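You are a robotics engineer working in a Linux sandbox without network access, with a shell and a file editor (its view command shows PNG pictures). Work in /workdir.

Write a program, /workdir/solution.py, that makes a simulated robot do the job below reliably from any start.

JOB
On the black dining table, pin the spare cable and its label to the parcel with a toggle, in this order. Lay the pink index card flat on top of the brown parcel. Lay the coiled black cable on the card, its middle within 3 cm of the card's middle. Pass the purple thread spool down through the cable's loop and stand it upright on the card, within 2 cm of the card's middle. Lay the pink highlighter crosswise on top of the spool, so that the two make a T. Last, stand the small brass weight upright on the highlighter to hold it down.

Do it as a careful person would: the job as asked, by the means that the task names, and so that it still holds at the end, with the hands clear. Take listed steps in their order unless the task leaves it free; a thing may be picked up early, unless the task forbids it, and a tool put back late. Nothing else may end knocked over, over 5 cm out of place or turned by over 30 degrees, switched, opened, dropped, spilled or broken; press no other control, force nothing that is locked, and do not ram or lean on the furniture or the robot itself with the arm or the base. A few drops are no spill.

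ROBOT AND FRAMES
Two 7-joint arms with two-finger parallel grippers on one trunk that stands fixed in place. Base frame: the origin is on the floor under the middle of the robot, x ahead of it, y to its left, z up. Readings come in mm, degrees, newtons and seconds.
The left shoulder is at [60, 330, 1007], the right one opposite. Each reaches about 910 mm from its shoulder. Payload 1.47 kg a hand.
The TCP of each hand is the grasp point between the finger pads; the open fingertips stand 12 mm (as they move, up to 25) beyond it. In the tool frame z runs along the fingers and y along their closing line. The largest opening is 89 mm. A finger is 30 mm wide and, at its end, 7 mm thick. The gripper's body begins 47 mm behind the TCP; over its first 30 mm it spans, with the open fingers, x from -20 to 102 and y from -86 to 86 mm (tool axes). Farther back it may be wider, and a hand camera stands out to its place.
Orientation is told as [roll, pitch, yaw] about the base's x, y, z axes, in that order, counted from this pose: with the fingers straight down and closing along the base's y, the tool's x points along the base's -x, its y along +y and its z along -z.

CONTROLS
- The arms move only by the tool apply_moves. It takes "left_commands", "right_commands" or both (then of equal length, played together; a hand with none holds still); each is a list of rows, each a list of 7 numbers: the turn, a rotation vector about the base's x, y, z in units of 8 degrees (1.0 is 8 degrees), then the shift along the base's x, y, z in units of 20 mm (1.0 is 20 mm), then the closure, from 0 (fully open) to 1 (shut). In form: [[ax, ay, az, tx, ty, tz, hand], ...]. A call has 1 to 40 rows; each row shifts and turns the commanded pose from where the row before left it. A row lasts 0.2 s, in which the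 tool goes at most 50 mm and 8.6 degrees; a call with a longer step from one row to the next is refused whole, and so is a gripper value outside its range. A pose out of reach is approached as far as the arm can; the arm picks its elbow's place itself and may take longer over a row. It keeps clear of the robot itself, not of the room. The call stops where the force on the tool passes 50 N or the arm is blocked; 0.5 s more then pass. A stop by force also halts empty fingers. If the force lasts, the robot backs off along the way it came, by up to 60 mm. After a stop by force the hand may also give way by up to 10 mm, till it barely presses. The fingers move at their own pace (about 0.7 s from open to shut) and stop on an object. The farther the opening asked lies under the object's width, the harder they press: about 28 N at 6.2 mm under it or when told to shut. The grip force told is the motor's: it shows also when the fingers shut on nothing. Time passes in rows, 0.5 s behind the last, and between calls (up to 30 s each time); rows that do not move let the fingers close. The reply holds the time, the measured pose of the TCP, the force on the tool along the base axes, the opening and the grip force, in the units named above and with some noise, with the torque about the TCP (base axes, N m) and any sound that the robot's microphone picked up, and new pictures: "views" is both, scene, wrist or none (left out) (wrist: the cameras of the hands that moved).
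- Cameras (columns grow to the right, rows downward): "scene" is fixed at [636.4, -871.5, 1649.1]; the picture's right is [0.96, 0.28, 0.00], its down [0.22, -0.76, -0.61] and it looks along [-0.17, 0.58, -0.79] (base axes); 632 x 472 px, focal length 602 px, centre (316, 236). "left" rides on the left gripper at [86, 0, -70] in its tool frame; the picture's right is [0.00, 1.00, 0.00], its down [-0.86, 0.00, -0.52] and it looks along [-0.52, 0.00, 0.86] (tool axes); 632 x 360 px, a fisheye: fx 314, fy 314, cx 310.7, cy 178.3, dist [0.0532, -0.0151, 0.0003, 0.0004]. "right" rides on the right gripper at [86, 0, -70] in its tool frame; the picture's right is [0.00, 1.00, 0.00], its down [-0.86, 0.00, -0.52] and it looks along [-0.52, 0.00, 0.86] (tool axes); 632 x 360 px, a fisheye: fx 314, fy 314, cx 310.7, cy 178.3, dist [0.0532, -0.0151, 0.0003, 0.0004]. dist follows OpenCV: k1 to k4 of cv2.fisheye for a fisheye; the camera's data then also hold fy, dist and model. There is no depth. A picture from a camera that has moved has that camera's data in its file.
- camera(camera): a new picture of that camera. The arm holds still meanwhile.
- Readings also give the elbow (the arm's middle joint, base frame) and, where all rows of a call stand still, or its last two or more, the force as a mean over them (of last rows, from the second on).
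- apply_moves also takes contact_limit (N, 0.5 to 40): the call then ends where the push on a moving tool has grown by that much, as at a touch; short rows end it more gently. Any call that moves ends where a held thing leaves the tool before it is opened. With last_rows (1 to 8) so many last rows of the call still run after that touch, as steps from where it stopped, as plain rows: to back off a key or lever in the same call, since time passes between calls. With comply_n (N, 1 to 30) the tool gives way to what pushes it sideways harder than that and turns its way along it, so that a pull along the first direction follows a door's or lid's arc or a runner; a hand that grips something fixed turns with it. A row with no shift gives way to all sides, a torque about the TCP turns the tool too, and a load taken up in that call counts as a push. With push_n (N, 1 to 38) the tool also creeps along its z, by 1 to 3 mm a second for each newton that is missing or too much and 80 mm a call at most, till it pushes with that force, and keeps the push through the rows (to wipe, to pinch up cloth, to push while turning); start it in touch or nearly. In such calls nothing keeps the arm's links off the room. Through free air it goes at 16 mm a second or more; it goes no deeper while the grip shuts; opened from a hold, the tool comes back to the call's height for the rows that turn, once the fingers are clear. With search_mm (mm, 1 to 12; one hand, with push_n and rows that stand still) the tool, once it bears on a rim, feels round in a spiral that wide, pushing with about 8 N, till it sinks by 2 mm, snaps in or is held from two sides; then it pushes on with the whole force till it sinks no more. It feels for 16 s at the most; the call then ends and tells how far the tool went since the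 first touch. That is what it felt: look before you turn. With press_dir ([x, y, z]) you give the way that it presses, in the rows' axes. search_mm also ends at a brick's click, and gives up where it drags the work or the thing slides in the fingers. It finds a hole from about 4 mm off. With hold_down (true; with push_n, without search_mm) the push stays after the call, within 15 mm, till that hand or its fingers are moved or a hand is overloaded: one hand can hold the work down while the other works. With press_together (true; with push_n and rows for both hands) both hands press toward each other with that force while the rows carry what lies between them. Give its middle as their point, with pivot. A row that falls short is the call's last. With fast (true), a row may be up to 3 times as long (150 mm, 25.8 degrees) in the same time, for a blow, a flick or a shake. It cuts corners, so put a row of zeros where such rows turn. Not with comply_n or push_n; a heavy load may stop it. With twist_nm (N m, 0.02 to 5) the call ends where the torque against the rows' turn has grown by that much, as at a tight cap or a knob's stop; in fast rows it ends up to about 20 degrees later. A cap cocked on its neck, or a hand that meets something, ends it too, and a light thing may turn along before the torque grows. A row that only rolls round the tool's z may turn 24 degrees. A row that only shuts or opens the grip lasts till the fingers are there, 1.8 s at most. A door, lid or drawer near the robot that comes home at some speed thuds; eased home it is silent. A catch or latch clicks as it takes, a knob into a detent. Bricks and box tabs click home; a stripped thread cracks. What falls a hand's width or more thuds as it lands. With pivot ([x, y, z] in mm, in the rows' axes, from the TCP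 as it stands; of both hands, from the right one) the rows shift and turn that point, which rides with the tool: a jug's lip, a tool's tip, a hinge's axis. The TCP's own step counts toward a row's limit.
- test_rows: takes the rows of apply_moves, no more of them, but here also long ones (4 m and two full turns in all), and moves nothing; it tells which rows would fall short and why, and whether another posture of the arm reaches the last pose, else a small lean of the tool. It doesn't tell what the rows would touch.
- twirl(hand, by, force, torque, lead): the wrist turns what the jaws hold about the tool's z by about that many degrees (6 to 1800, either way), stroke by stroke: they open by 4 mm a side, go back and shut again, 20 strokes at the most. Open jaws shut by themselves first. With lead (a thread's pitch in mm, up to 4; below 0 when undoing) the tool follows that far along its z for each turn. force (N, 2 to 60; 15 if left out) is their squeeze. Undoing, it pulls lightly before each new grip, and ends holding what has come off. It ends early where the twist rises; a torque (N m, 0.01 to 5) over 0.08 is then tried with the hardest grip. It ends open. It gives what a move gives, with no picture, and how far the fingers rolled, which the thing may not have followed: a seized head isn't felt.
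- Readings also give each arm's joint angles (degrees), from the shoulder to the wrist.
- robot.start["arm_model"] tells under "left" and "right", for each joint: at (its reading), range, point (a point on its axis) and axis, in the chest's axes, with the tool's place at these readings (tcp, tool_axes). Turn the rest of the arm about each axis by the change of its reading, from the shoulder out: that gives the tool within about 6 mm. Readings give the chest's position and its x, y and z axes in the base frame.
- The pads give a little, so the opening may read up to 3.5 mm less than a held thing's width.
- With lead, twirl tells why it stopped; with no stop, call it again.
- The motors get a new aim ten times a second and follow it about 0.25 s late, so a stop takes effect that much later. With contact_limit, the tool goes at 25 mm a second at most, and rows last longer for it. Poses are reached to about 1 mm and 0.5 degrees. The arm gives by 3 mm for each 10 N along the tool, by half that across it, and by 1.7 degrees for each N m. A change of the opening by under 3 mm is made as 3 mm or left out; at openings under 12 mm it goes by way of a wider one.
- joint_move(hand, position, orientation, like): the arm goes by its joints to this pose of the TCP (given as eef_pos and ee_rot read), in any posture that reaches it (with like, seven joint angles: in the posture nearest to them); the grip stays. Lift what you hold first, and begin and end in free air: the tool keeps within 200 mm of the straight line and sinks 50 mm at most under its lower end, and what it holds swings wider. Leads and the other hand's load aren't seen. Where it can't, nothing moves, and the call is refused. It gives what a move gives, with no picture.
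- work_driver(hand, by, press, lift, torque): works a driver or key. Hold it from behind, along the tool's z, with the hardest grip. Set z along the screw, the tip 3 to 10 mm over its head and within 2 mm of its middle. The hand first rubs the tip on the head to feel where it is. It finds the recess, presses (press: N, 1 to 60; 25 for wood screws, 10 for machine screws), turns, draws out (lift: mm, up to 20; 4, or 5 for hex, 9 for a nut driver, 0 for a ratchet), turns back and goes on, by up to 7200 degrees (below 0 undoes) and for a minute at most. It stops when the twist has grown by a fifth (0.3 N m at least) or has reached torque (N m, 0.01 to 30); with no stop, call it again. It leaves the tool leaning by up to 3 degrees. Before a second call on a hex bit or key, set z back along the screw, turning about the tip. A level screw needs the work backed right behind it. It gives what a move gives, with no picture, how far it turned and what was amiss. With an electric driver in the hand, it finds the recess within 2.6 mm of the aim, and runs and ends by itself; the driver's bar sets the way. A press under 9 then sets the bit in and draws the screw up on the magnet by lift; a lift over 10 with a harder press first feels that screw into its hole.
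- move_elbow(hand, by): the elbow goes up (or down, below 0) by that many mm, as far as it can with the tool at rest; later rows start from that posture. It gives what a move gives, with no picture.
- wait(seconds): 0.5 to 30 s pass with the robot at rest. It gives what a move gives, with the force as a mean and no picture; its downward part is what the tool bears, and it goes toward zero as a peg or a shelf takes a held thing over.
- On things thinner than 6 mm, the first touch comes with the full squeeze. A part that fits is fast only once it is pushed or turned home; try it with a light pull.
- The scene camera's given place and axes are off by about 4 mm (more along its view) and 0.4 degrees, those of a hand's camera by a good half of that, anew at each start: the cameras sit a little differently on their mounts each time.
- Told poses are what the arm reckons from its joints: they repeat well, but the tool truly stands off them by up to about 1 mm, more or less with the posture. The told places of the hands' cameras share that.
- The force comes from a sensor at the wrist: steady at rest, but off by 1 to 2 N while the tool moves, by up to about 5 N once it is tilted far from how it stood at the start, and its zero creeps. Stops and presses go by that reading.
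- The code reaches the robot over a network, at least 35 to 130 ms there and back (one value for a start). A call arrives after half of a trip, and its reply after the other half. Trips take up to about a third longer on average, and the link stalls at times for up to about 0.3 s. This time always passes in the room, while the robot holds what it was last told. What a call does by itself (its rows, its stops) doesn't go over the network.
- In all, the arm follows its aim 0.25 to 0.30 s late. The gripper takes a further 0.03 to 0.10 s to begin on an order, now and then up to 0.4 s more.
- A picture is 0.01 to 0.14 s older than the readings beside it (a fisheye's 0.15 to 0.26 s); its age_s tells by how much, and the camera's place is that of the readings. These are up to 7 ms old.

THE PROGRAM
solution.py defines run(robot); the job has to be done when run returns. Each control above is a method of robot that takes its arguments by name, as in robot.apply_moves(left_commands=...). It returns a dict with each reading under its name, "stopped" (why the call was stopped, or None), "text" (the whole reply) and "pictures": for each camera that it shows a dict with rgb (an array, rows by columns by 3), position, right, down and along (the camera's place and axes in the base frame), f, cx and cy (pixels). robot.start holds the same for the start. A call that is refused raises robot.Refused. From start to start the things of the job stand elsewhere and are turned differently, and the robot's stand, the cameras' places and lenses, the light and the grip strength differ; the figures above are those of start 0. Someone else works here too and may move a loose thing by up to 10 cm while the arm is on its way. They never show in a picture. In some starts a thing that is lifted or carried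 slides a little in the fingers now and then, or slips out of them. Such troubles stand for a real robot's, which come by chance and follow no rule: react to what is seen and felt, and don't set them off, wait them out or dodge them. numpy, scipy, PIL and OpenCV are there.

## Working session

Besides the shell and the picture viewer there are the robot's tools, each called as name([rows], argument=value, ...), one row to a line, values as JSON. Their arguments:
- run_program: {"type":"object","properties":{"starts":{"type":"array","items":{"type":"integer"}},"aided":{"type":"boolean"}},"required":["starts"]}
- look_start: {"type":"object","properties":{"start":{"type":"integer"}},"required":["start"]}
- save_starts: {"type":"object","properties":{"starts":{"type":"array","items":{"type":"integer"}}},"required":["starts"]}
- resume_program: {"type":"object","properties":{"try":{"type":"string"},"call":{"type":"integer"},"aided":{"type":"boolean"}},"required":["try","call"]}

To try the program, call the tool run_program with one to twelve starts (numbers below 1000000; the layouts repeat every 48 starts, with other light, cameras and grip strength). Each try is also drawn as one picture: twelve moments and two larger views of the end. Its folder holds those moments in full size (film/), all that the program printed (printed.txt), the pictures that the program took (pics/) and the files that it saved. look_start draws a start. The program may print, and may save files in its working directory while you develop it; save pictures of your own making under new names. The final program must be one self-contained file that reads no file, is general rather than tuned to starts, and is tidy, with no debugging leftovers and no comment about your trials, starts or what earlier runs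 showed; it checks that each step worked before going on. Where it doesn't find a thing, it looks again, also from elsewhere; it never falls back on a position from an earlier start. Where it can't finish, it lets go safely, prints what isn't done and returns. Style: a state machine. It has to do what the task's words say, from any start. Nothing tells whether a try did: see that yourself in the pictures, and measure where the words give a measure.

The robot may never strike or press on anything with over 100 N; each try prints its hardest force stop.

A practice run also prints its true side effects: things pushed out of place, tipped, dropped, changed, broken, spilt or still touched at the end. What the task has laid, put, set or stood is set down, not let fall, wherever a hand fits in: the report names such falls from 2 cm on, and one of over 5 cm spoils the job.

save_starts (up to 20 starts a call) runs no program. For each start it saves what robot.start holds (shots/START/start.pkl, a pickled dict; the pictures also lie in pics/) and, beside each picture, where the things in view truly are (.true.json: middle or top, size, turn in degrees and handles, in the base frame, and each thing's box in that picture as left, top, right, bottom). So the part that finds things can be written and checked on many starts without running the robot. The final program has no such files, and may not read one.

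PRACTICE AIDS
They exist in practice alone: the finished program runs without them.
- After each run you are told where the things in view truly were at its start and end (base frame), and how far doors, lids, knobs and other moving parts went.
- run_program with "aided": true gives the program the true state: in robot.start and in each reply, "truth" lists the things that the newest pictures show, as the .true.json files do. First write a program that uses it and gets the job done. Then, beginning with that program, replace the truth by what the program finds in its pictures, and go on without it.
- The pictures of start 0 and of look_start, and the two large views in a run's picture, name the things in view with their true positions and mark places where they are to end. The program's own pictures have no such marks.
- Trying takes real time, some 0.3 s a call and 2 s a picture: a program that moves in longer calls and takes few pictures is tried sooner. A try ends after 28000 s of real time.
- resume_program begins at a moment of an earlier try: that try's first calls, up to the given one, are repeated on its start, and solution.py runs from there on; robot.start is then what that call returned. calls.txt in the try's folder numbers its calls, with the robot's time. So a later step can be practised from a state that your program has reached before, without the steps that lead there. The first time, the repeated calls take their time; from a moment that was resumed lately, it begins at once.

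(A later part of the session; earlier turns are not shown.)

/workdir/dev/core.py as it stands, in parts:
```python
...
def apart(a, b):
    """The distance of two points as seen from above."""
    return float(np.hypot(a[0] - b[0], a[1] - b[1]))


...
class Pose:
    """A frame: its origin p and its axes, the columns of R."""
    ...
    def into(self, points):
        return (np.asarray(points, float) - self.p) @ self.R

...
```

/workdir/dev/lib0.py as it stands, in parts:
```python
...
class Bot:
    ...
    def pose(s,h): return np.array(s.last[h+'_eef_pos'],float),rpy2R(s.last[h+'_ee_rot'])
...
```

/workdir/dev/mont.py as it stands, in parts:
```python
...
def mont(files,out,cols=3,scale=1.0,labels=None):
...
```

run_program(starts=[0,2,4,10,13,15,24,28,31,34,47,57], aided=true)

```text
start 0: the program ran to its end; ended at 55 s after 45 calls; force stops 0; side effects: none; picture: runs/011_start0/film.png
truly, at the start (base frame, mm): index card middle [679.0, -446.0, 741.0], turned 168.0 degrees; small parcel middle [782.0, -39.0, 757.0], turned -29.0 degrees; coiled cable middle [655.0, 211.0, 747.0], turned -90.0 degrees; thread spool middle [685.0, -155.0, 760.0], turned -113.0 degrees; highlighter middle [568.0, -199.0, 748.0], turned -155.0 degrees; brass weight middle [680.0, -383.0, 753.0], turned 156.0 degrees
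truly, at the end (base frame, mm): index card middle [679.0, -446.0, 741.0], turned 168.0 degrees; small parcel middle [782.0, -39.0, 757.0], turned -29.0 degrees; coiled cable middle [655.0, 211.0, 747.0], turned -90.0 degrees; thread spool middle [685.0, -155.0, 760.0], turned -113.0 degrees; highlighter middle [568.0, -199.0, 748.0], turned -155.0 degrees; brass weight middle [680.0, -383.0, 753.0], turned 156.0 degrees
[]

start 2: the program crashed; ended at 56 s after 45 calls; force stops 0; side effects: none; picture: runs/011_start2/film.png
truly, at the start (base frame, mm): index card middle [461.0, -218.0, 741.0], turned 116.0 degrees; small parcel middle [577.0, 54.0, 757.0], turned 128.0 degrees; coiled cable middle [428.0, 232.0, 747.0], turned -90.0 degrees; thread spool middle [422.0, 105.0, 760.0], turned -163.0 degrees; highlighter middle [391.0, -24.0, 748.0], turned -10.0 degrees; brass weight middle [796.0, 32.0, 753.0], turned 125.0 degrees; marker pen middle [801.0, 190.0, 749.0], turned -90.0 degrees
truly, at the end (base frame, mm): index card middle [461.0, -218.0, 741.0], turned 116.0 degrees; small parcel middle [577.0, 54.0, 757.0], turned 128.0 degrees; coiled cable middle [428.0, 232.0, 747.0], turned -90.0 degrees; thread spool middle [422.0, 105.0, 760.0], turned -163.0 degrees; highlighter middle [391.0, -24.0, 748.0], turned -10.0 degrees; brass weight middle [796.0, 32.0, 753.0], turned 125.0 degrees
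truly, parts that move: reading lamp head turns from -50 (shut) to 0 (open) degrees: 0 at the start, 0 to 0 on the way, 0 at the end; reading lamp switch slides from 0 (shut) to 4 (open) mm: -0 at the start, -0 to -0 on the way, -0 at the end
Traceback (most recent call last):
  File "solution.py", line 165, in run
    print([(k,v['centre'],v['size'],v['foot_top_z'],v['yaw']) for k,v in b.truth.items() if 'lamp' in k])
                          ~^^^^^^^^
KeyError: 'size'

start 4: the program crashed; ended at 55 s after 45 calls; force stops 0; side effects: none; picture: runs/011_start4/film.png
truly, at the start (base frame, mm): index card middle [636.0, -309.0, 741.0], turned -28.0 degrees; small parcel middle [906.0, -169.0, 757.0], turned 65.0 degrees; coiled cable middle [690.0, -115.0, 747.0], turned -90.0 degrees; thread spool middle [587.0, -89.0, 760.0], turned -50.0 degrees; highlighter middle [627.0, 199.0, 748.0], turned 1.0 degrees; brass weight middle [611.0, -154.0, 753.0], turned -122.0 degrees
truly, at the end (base frame, mm): index card middle [636.0, -309.0, 741.0], turned -28.0 degrees; small parcel middle [906.0, -169.0, 757.0], turned 65.0 degrees; coiled cable middle [690.0, -115.0, 747.0], turned -90.0 degrees; thread spool middle [587.0, -89.0, 760.0], turned -50.0 degrees; highlighter middle [627.0, 199.0, 748.0], turned 1.0 degrees; brass weight middle [611.0, -154.0, 753.0], turned -122.0 degrees
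truly, parts that move: reading lamp switch slides from 0 (shut) to 4 (open) mm: -0 at the start, -0 to -0 on the way, -0 at the end
Traceback (most recent call last):
  File "solution.py", line 165, in run
    print([(k,v['centre'],v['size'],v['foot_top_z'],v['yaw']) for k,v in b.truth.items() if 'lamp' in k])
                          ~^^^^^^^^
KeyError: 'size'

start 10: the program ran to its end; ended at 58 s after 45 calls; force stops 0; side effects: none; picture: runs/011_start10/film.png
truly, at the start (base frame, mm): index card middle [624.0, -200.0, 741.0], turned -165.0 degrees; small parcel middle [776.0, -44.0, 757.0], turned -113.0 degrees; coiled cable middle [873.0, 203.0, 747.0], turned -90.0 degrees; thread spool middle [520.0, -341.0, 760.0], turned -53.0 degrees; highlighter middle [499.0, -78.0, 748.0], turned -144.0 degrees; brass weight middle [574.0, -267.0, 753.0], turned -165.0 degrees
truly, at the end (base frame, mm): index card middle [624.0, -200.0, 741.0], turned -165.0 degrees; small parcel middle [776.0, -44.0, 757.0], turned -113.0 degrees; coiled cable middle [873.0, 203.0, 747.0], turned -90.0 degrees; thread spool middle [520.0, -341.0, 760.0], turned -53.0 degrees; highlighter middle [499.0, -78.0, 748.0], turned -144.0 degrees; brass weight middle [574.0, -267.0, 753.0], turned -165.0 degrees
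[]

start 13: the program crashed; ended at 62 s after 45 calls; force stops 0; side effects: none; picture: runs/011_start13/film.png
truly, at the start (base frame, mm): index card middle [597.0, -455.0, 741.0], turned 90.0 degrees; small parcel middle [739.0, -106.0, 757.0], turned 112.0 degrees; coiled cable middle [573.0, 230.0, 747.0], turned -90.0 degrees; thread spool middle [411.0, 69.0, 760.0], turned 0.0 degrees; highlighter middle [530.0, -171.0, 748.0], turned 91.0 degrees; brass weight middle [863.0, -61.0, 753.0], turned 161.0 degrees
truly, at the end (base frame, mm): index card middle [597.0, -455.0, 741.0], turned 90.0 degrees; small parcel middle [739.0, -106.0, 757.0], turned 112.0 degrees; coiled cable middle [573.0, 230.0, 747.0], turned -90.0 degrees; thread spool middle [411.0, 69.0, 760.0], turned 0.0 degrees; highlighter middle [530.0, -171.0, 748.0], turned 91.0 degrees; brass weight middle [863.0, -61.0, 753.0], turned 161.0 degrees
truly, parts that move: reading lamp switch slides from 0 (shut) to 4 (open) mm: -0 at the start, -0 to -0 on the way, -0 at the end
Traceback (most recent call last):
  File "solution.py", line 165, in run
    print([(k,v['centre'],v['size'],v['foot_top_z'],v['yaw']) for k,v in b.truth.items() if 'lamp' in k])
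                          ~^^^^^^^^
KeyError: 'size'

start 15: the program crashed; ended at 59 s after 41 calls; force stops 0; side effects: none; picture: runs/011_start15/film.png
truly, at the start (base frame, mm): index card middle [375.0, 8.0, 741.0], turned 169.0 degrees; small parcel middle [624.0, -27.0, 757.0], turned 84.0 degrees; coiled cable middle [653.0, 381.0, 747.0], turned -90.0 degrees; thread spool middle [414.0, -215.0, 760.0], turned 68.0 degrees; highlighter middle [265.0, 262.0, 748.0], turned -101.0 degrees; brass weight middle [735.0, -74.0, 753.0], turned 5.0 degrees; marker pen middle [701.0, 190.0, 749.0], turned -90.0 degrees
truly, at the end (base frame, mm): index card middle [375.0, 8.0, 741.0], turned 169.0 degrees; small parcel middle [624.0, -27.0, 757.0], turned 84.0 degrees; coiled cable middle [653.0, 381.0, 747.0], turned -90.0 degrees; thread spool middle [414.0, -215.0, 760.0], turned 68.0 degrees; highlighter middle [265.0, 262.0, 748.0], turned -101.0 degrees; brass weight middle [735.0, -74.0, 753.0], turned 5.0 degrees
truly, parts that move: reading lamp head turns from -50 (shut) to 0 (open) degrees: 0 at the start, 0 to 0 on the way, 0 at the end; reading lamp switch slides from 0 (shut) to 4 (open) mm: -0 at the start, -0 to -0 on the way, -0 at the end
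no look highlighter
no hover highlighter
Traceback (most recent call last):
  File "solution.py", line 165, in run
    print([(k,v['centre'],v['size'],v['foot_top_z'],v['yaw']) for k,v in b.truth.items() if 'lamp' in k])
                          ~^^^^^^^^
KeyError: 'size'

start 24: the program crashed; ended at 65 s after 45 calls; force stops 0; side effects: none; picture: runs/011_start24/film.png
truly, at the start (base frame, mm): index card middle [804.0, -172.0, 741.0], turned 10.0 degrees; small parcel middle [768.0, 17.0, 757.0], turned 96.0 degrees; coiled cable middle [426.0, 281.0, 747.0], turned -90.0 degrees; thread spool middle [433.0, 33.0, 760.0], turned -14.0 degrees; highlighter middle [548.0, -148.0, 748.0], turned -1.0 degrees; brass weight middle [720.0, -225.0, 753.0], turned 81.0 degrees
truly, at the end (base frame, mm): index card middle [804.0, -172.0, 741.0], turned 10.0 degrees; small parcel middle [768.0, 17.0, 757.0], turned 96.0 degrees; coiled cable middle [436.0, 211.0, 747.0], turned -90.0 degrees; thread spool middle [433.0, 33.0, 760.0], turned -14.0 degrees; highlighter middle [548.0, -148.0, 748.0], turned -1.0 degrees; brass weight middle [720.0, -225.0, 753.0], turned 81.0 degrees
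truly, parts that move: reading lamp head turns from -50 (shut) to 0 (open) degrees: 0 at the start, 0 to 0 on the way, 0 at the end; reading lamp switch slides from 0 (shut) to 4 (open) mm: -0 at the start, -0 to -0 on the way, -0 at the end
Traceback (most recent call last):
  File "solution.py", line 165, in run
    print([(k,v['centre'],v['size'],v['foot_top_z'],v['yaw']) for k,v in b.truth.items() if 'lamp' in k])
                          ~^^^^^^^^
KeyError: 'size'

start 28: the program crashed; ended at 59 s after 45 calls; force stops 0; side effects: none; picture: runs/011_start28/film.png
truly, at the start (base frame, mm): index card middle [590.0, -316.0, 741.0], turned -32.0 degrees; small parcel middle [819.0, -73.0, 757.0], turned -173.0 degrees; coiled cable middle [726.0, 279.0, 747.0], turned -90.0 degrees; thread spool middle [443.0, -58.0, 760.0], turned -104.0 degrees; highlighter middle [537.0, 96.0, 748.0], turned 72.0 degrees; brass weight middle [778.0, 16.0, 753.0], turned 83.0 degrees
truly, at the end (base frame, mm): index card middle [590.0, -316.0, 741.0], turned -32.0 degrees; small parcel middle [819.0, -73.0, 757.0], turned -173.0 degrees; coiled cable middle [726.0, 279.0, 747.0], turned -90.0 degrees; thread spool middle [443.0, -58.0, 760.0], turned -104.0 degrees; highlighter middle [537.0, 96.0, 748.0], turned 72.0 degrees; brass weight middle [778.0, 16.0, 753.0], turned 83.0 degrees
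truly, parts that move: reading lamp head turns from -50 (shut) to 0 (open) degrees: 0 at the start, 0 to 0 on the way, 0 at the end; reading lamp switch slides from 0 (shut) to 4 (open) mm: -0 at the start, -0 to -0 on the way, -0 at the end
Traceback (most recent call last):
  File "solution.py", line 165, in run
    print([(k,v['centre'],v['size'],v['foot_top_z'],v['yaw']) for k,v in b.truth.items() if 'lamp' in k])
                          ~^^^^^^^^
KeyError: 'size'

start 31: the program crashed; ended at 57 s after 45 calls; force stops 0; side effects: none; picture: runs/011_start31/film.png
truly, at the start (base frame, mm): index card middle [543.0, -249.0, 741.0], turned -21.0 degrees; small parcel middle [751.0, 150.0, 757.0], turned -91.0 degrees; coiled cable middle [585.0, 218.0, 747.0], turned -90.0 degrees; thread spool middle [432.0, -15.0, 760.0], turned -126.0 degrees; highlighter middle [488.0, 108.0, 748.0], turned 54.0 degrees; brass weight middle [811.0, 61.0, 753.0], turned 50.0 degrees
truly, at the end (base frame, mm): index card middle [543.0, -249.0, 741.0], turned -21.0 degrees; small parcel middle [751.0, 150.0, 757.0], turned -91.0 degrees; coiled cable middle [585.0, 218.0, 747.0], turned -90.0 degrees; thread spool middle [432.0, -15.0, 760.0], turned -126.0 degrees; highlighter middle [488.0, 108.0, 748.0], turned 54.0 degrees; brass weight middle [811.0, 61.0, 753.0], turned 50.0 degrees
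truly, parts that move: reading lamp head turns from -50 (shut) to 0 (open) degrees: 0 at the start, 0 to 0 on the way, 0 at the end; reading lamp switch slides from 0 (shut) to 4 (open) mm: -0 at the start, -0 to -0 on the way, -0 at the end
Traceback (most recent call last):
  File "solution.py", line 165, in run
    print([(k,v['centre'],v['size'],v['foot_top_z'],v['yaw']) for k,v in b.truth.items() if 'lamp' in k])
                          ~^^^^^^^^
KeyError: 'size'

start 34: the program crashed; ended at 62 s after 45 calls; force stops 0; side effects: none; picture: runs/011_start34/film.png
truly, at the start (base frame, mm): index card middle [574.0, -233.0, 741.0], turned -135.0 degrees; small parcel middle [850.0, -107.0, 757.0], turned 178.0 degrees; coiled cable middle [887.0, 252.0, 747.0], turned -90.0 degrees; thread spool middle [482.0, -23.0, 760.0], turned -32.0 degrees; highlighter middle [566.0, 89.0, 748.0], turned -176.0 degrees; brass weight middle [862.0, -187.0, 753.0], turned -76.0 degrees
truly, at the end (base frame, mm): index card middle [574.0, -233.0, 741.0], turned -135.0 degrees; small parcel middle [850.0, -107.0, 757.0], turned 178.0 degrees; coiled cable middle [935.0, 277.0, 747.0], turned -88.0 degrees; thread spool middle [482.0, -23.0, 760.0], turned -32.0 degrees; highlighter middle [566.0, 89.0, 748.0], turned -176.0 degrees; brass weight middle [862.0, -187.0, 753.0], turned -76.0 degrees
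truly, parts that move: reading lamp head turns from -50 (shut) to 0 (open) degrees: 0 at the start, 0 to 0 on the way, 0 at the end; reading lamp switch slides from 0 (shut) to 4 (open) mm: -0 at the start, -0 to -0 on the way, -0 at the end
Traceback (most recent call last):
  File "solution.py", line 165, in run
    print([(k,v['centre'],v['size'],v['foot_top_z'],v['yaw']) for k,v in b.truth.items() if 'lamp' in k])
                          ~^^^^^^^^
KeyError: 'size'

start 47: the program crashed; ended at 60 s after 45 calls; force stops 0; side effects: none; picture: runs/011_start47/film.png
truly, at the start (base frame, mm): index card middle [569.0, -253.0, 741.0], turned 77.0 degrees; small parcel middle [843.0, 145.0, 757.0], turned -72.0 degrees; coiled cable middle [816.0, -100.0, 747.0], turned -90.0 degrees; thread spool middle [792.0, -229.0, 760.0], turned 69.0 degrees; highlighter middle [613.0, 217.0, 748.0], turned -8.0 degrees; brass weight middle [847.0, 27.0, 753.0], turned 24.0 degrees
truly, at the end (base frame, mm): index card middle [569.0, -253.0, 741.0], turned 77.0 degrees; small parcel middle [843.0, 145.0, 757.0], turned -72.0 degrees; coiled cable middle [816.0, -100.0, 747.0], turned -90.0 degrees; thread spool middle [792.0, -229.0, 760.0], turned 69.0 degrees; highlighter middle [613.0, 217.0, 748.0], turned -8.0 degrees; brass weight middle [847.0, 27.0, 753.0], turned 24.0 degrees
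truly, parts that move: reading lamp switch slides from 0 (shut) to 4 (open) mm: -0 at the start, -0 to -0 on the way, -0 at the end
Traceback (most recent call last):
  File "solution.py", line 165, in run
    print([(k,v['centre'],v['size'],v['foot_top_z'],v['yaw']) for k,v in b.truth.items() if 'lamp' in k])
                          ~^^^^^^^^
KeyError: 'size'

start 57: the program crashed; ended at 60 s after 45 calls; force stops 0; side effects: none; picture: runs/011_start57/film.png
truly, at the start (base frame, mm): index card middle [683.0, -245.0, 741.0], turned 91.0 degrees; small parcel middle [732.0, -55.0, 757.0], turned -102.0 degrees; coiled cable middle [777.0, 154.0, 747.0], turned -90.0 degrees; thread spool middle [739.0, -200.0, 760.0], turned 174.0 degrees; highlighter middle [535.0, 175.0, 748.0], turned -73.0 degrees; brass weight middle [845.0, -120.0, 753.0], turned 52.0 degrees
truly, at the end (base frame, mm): index card middle [683.0, -245.0, 741.0], turned 91.0 degrees; small parcel middle [732.0, -55.0, 757.0], turned -102.0 degrees; coiled cable middle [777.0, 154.0, 747.0], turned -90.0 degrees; thread spool middle [739.0, -200.0, 760.0], turned 174.0 degrees; highlighter middle [535.0, 175.0, 748.0], turned -73.0 degrees; brass weight middle [845.0, -120.0, 753.0], turned 52.0 degrees
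truly, parts that move: reading lamp switch slides from 0 (shut) to 4 (open) mm: -0 at the start, -0 to -0 on the way, -0 at the end
Traceback (most recent call last):
  File "solution.py", line 165, in run
    print([(k,v['centre'],v['size'],v['foot_top_z'],v['yaw']) for k,v in b.truth.items() if 'lamp' in k])
                          ~^^^^^^^^
KeyError: 'size'
```

```bash
cd /workdir; ls runs/011_start15/pics | tr '\n' ' '; cat runs/011_start15/pics/008_right.true.json | head -c 2500; echo; grep -h -o '"name": "[a-z ]*lamp[^}]*}' runs/011_start15/pics/*.true.json | sed 's/"box.*//' | sort -u
```

```text
000_left.json 000_left.png 000_right.json 000_right.png 000_scene.json 000_scene.png 002_left.json 002_left.png 005_right.json 005_right.png 007_left.json 007_left.png 011_right.json 011_right.png 013_scene.json 013_scene.png 015_left.json 015_left.png 018_left.json 018_left.png 021_left.json 021_left.png 031_right.json 031_right.png 034_right.json 034_right.png 037_right.json 037_right.png 042_right.json 042_right.png 046_right.json 046_right.png cat: runs/011_start15/pics/008_right.true.json: No such file or directory
grep: runs/011_start15/pics/*.true.json: No such file or directory
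```

```bash
cd /workdir; cat > dev/data.py <<'E'
import glob,json,cv2,numpy as np,re
def load_pic(f):
    c=json.load(open(f[:-4]+'.json'))
    for k in ('position','right','down','along','dist'):
        if k in c: c[k]=np.array(c[k],float)
    c['rgb']=cv2.imread(f)[...,::-1].copy(); c['file']=f
    return c
def truth(start):
    return {t['name'].split()[-1]:t for t in json.load(open('/workdir/shots/%d/pics/000_scene.true.json'%(start%48)))['things']}
def runs(n):
    ds=glob.glob('/workdir/runs/%03d_start*'%n)
    return sorted((int(re.findall(r'start(\d+)',d)[0]),d) for d in ds)
def pics(d,cam='*'): return sorted(glob.glob(d+'/pics/*_%s.png'%cam),key=lambda f:(int(f.split('/')[-1].split('_')[0]),f))
E
python3 - <<'E'
import sys; sys.path.insert(0,'dev')
from data import *; from mont import *
ims=[];lab=[]
for s,d in runs(11):
    if s in (0,13,15,24,28,34):
        f=pics(d)[3:7]; ims+=f; lab+=[s]*4
mont(ims,'view/a.png',4,0.75,lab)
E
```

```text
(no output)
```

View /workdir/view/a.png

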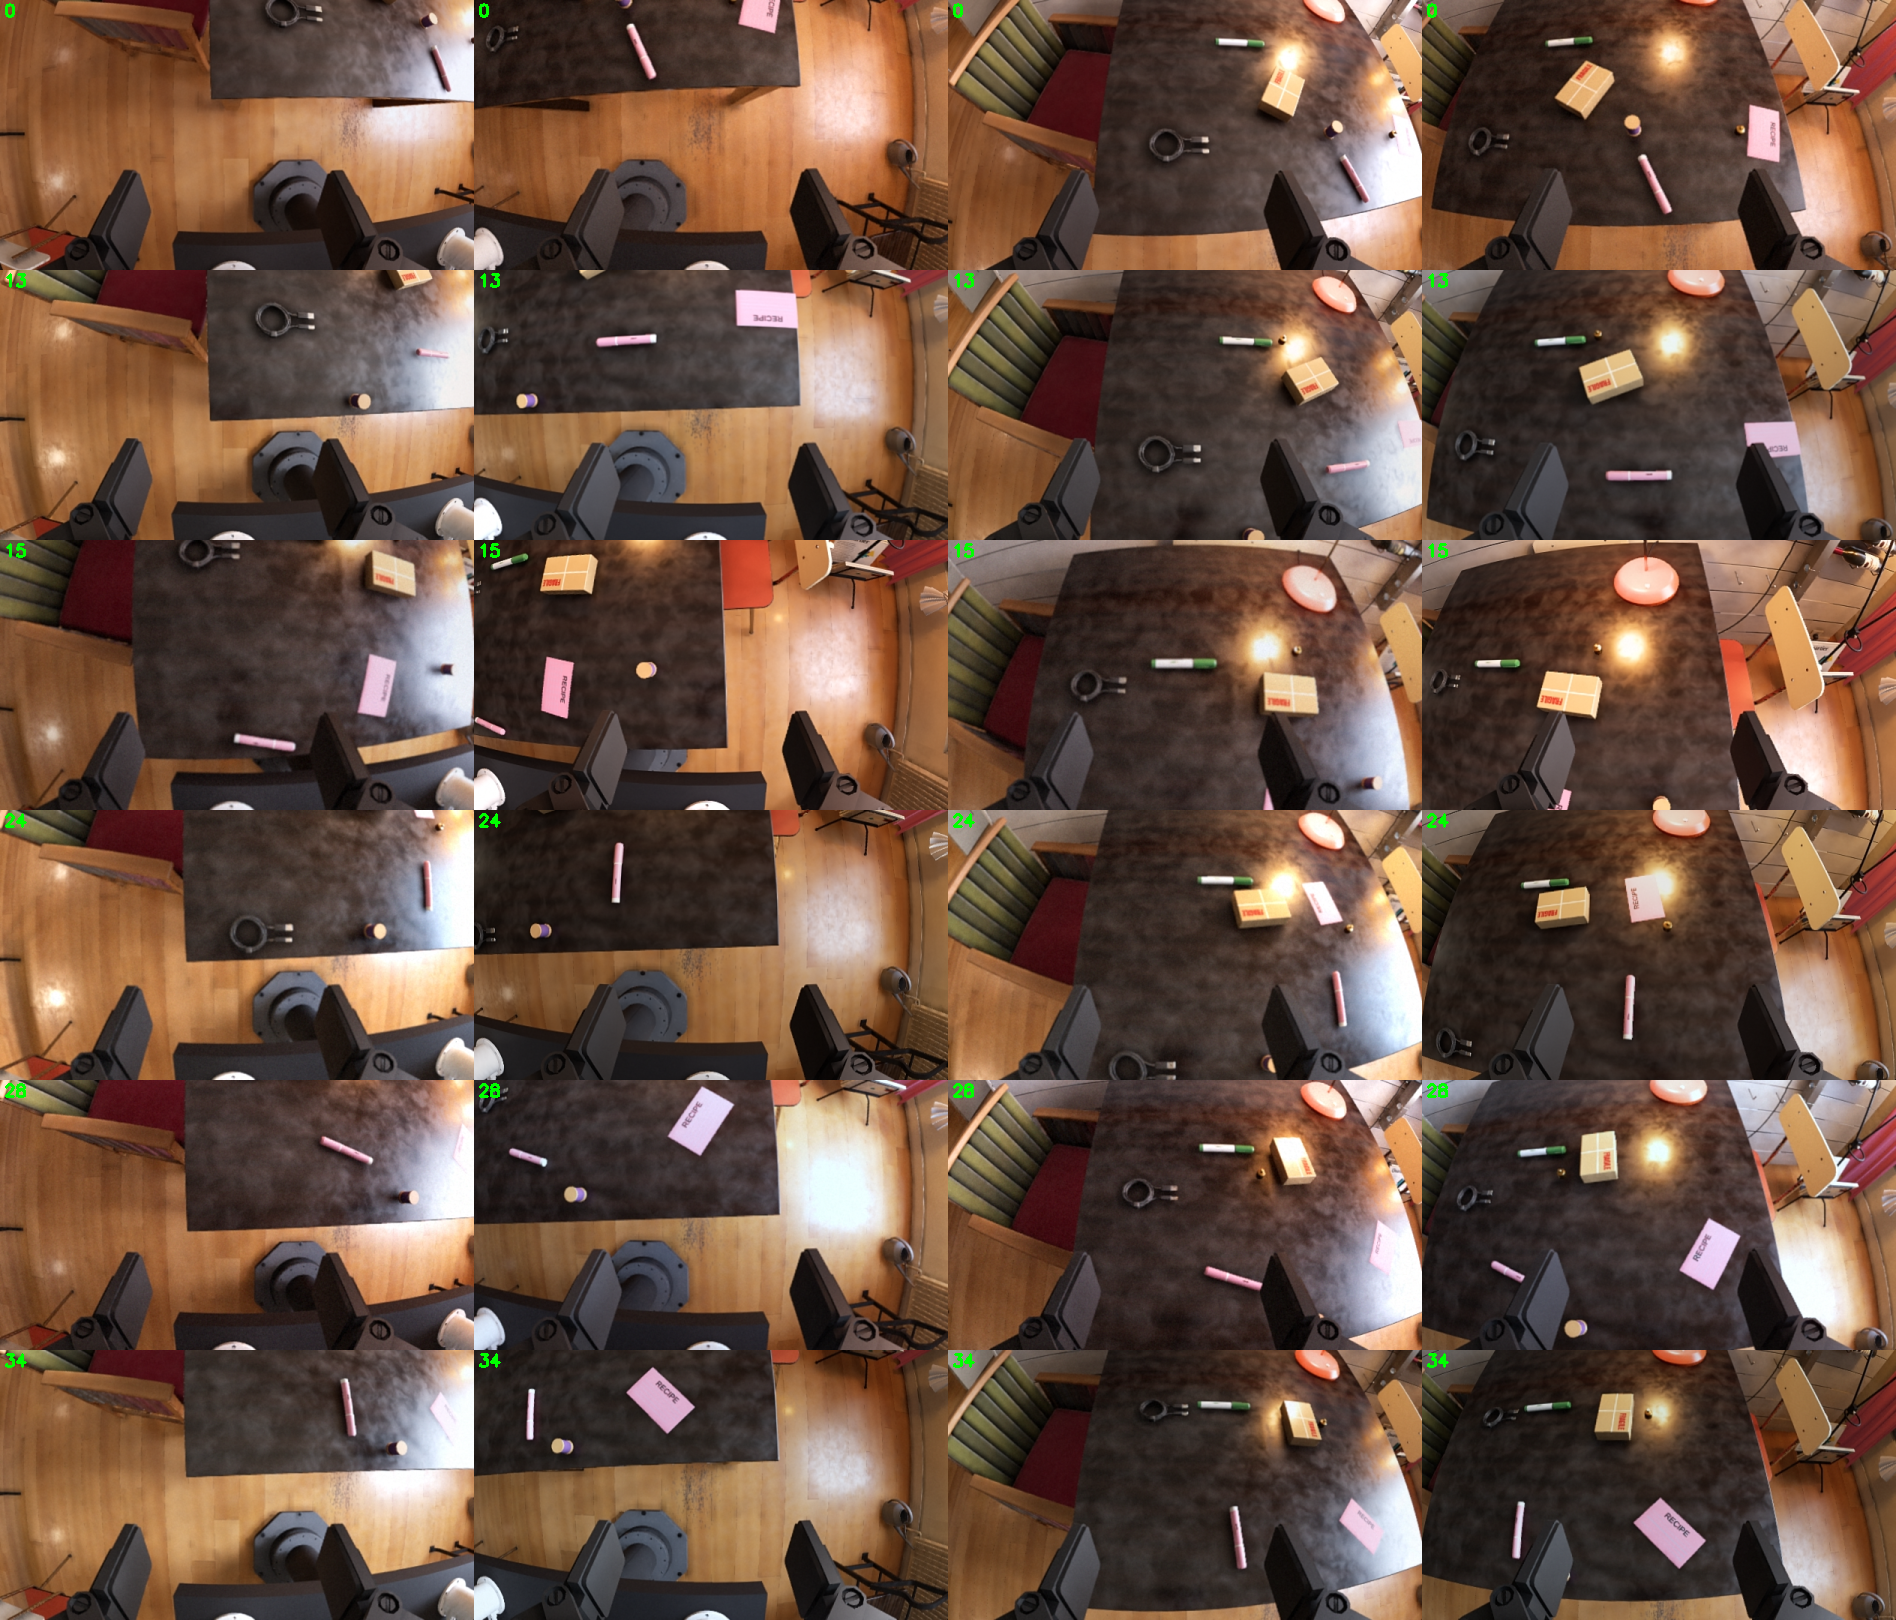

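```bash
cd /workdir; cat > dev/sight.py <<'E'
# ---------------------------------------------------------------- pictures

class View:
    """One picture with its camera."""

    def __init__(self, picture):
        self.data = picture
        self.rgb = np.asarray(picture["rgb"], np.float32)
        self.pose = Pose(picture["position"], np.column_stack([picture[k] for k in ("right", "down", "along")]))

    def pixels(self, points):
        c = self.data
        x, y, z = np.moveaxis(self.pose.into(points), -1, 0)
        if c.get("model") == "fisheye":
            r = np.hypot(x, y) + 1e-9
            angle = np.arctan2(r, z)
            scale = angle * np.polyval([*c["dist"][::-1], 1.0], angle ** 2) / r
        else:
            scale = 1 / np.maximum(z, 1e-3)
        return np.stack([c["cx"] + c["f"] * x * scale, c["cy"] + c.get("fy", c["f"]) * y * scale], -1).astype(np.float32)
E
python3 - <<'E'
import sys; sys.path.insert(0,'dev')
from data import *; from mont import *
exec(open('dev/core.py').read()); exec(open('dev/sight.py').read())
rows={k:[] for k in ('weight','spool','cable','weightH','spoolH','cableH')}
for s,d in runs(11):
    T=truth(s)
    for n in ('weight','spool','cable'):
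        c=np.array(T[n]['centre']); 
        if n=='cable': c=c+[0,5,0]
        vs=[View(load_pic(f)) for f in pics(d)[8:]]
        for key,sel in ((n,[v for v in vs if v.pose.p[2]>985]),(n+'H',[v for v in vs if v.pose.p[2]<=985])):
            v=min(sel,key=lambda v:apart(v.pose.p,c)); r=70 if n=='cable' else 30
            g=np.linspace(r,-r,155); X,Y=np.meshgrid(g,g,indexing='ij')
            uv=v.pixels(np.stack([X+c[0],Y+c[1],np.full(X.shape,c[2]+(20 if n=='spool' else 3))],-1))
            rows[key].append(cv2.remap(v.rgb,uv[...,0],uv[...,1],cv2.INTER_LINEAR)[...,::-1].astype(np.uint8))
mont(sum(rows.values(),[]),'view/a.png',12)
E
```

```text
(no output)
```

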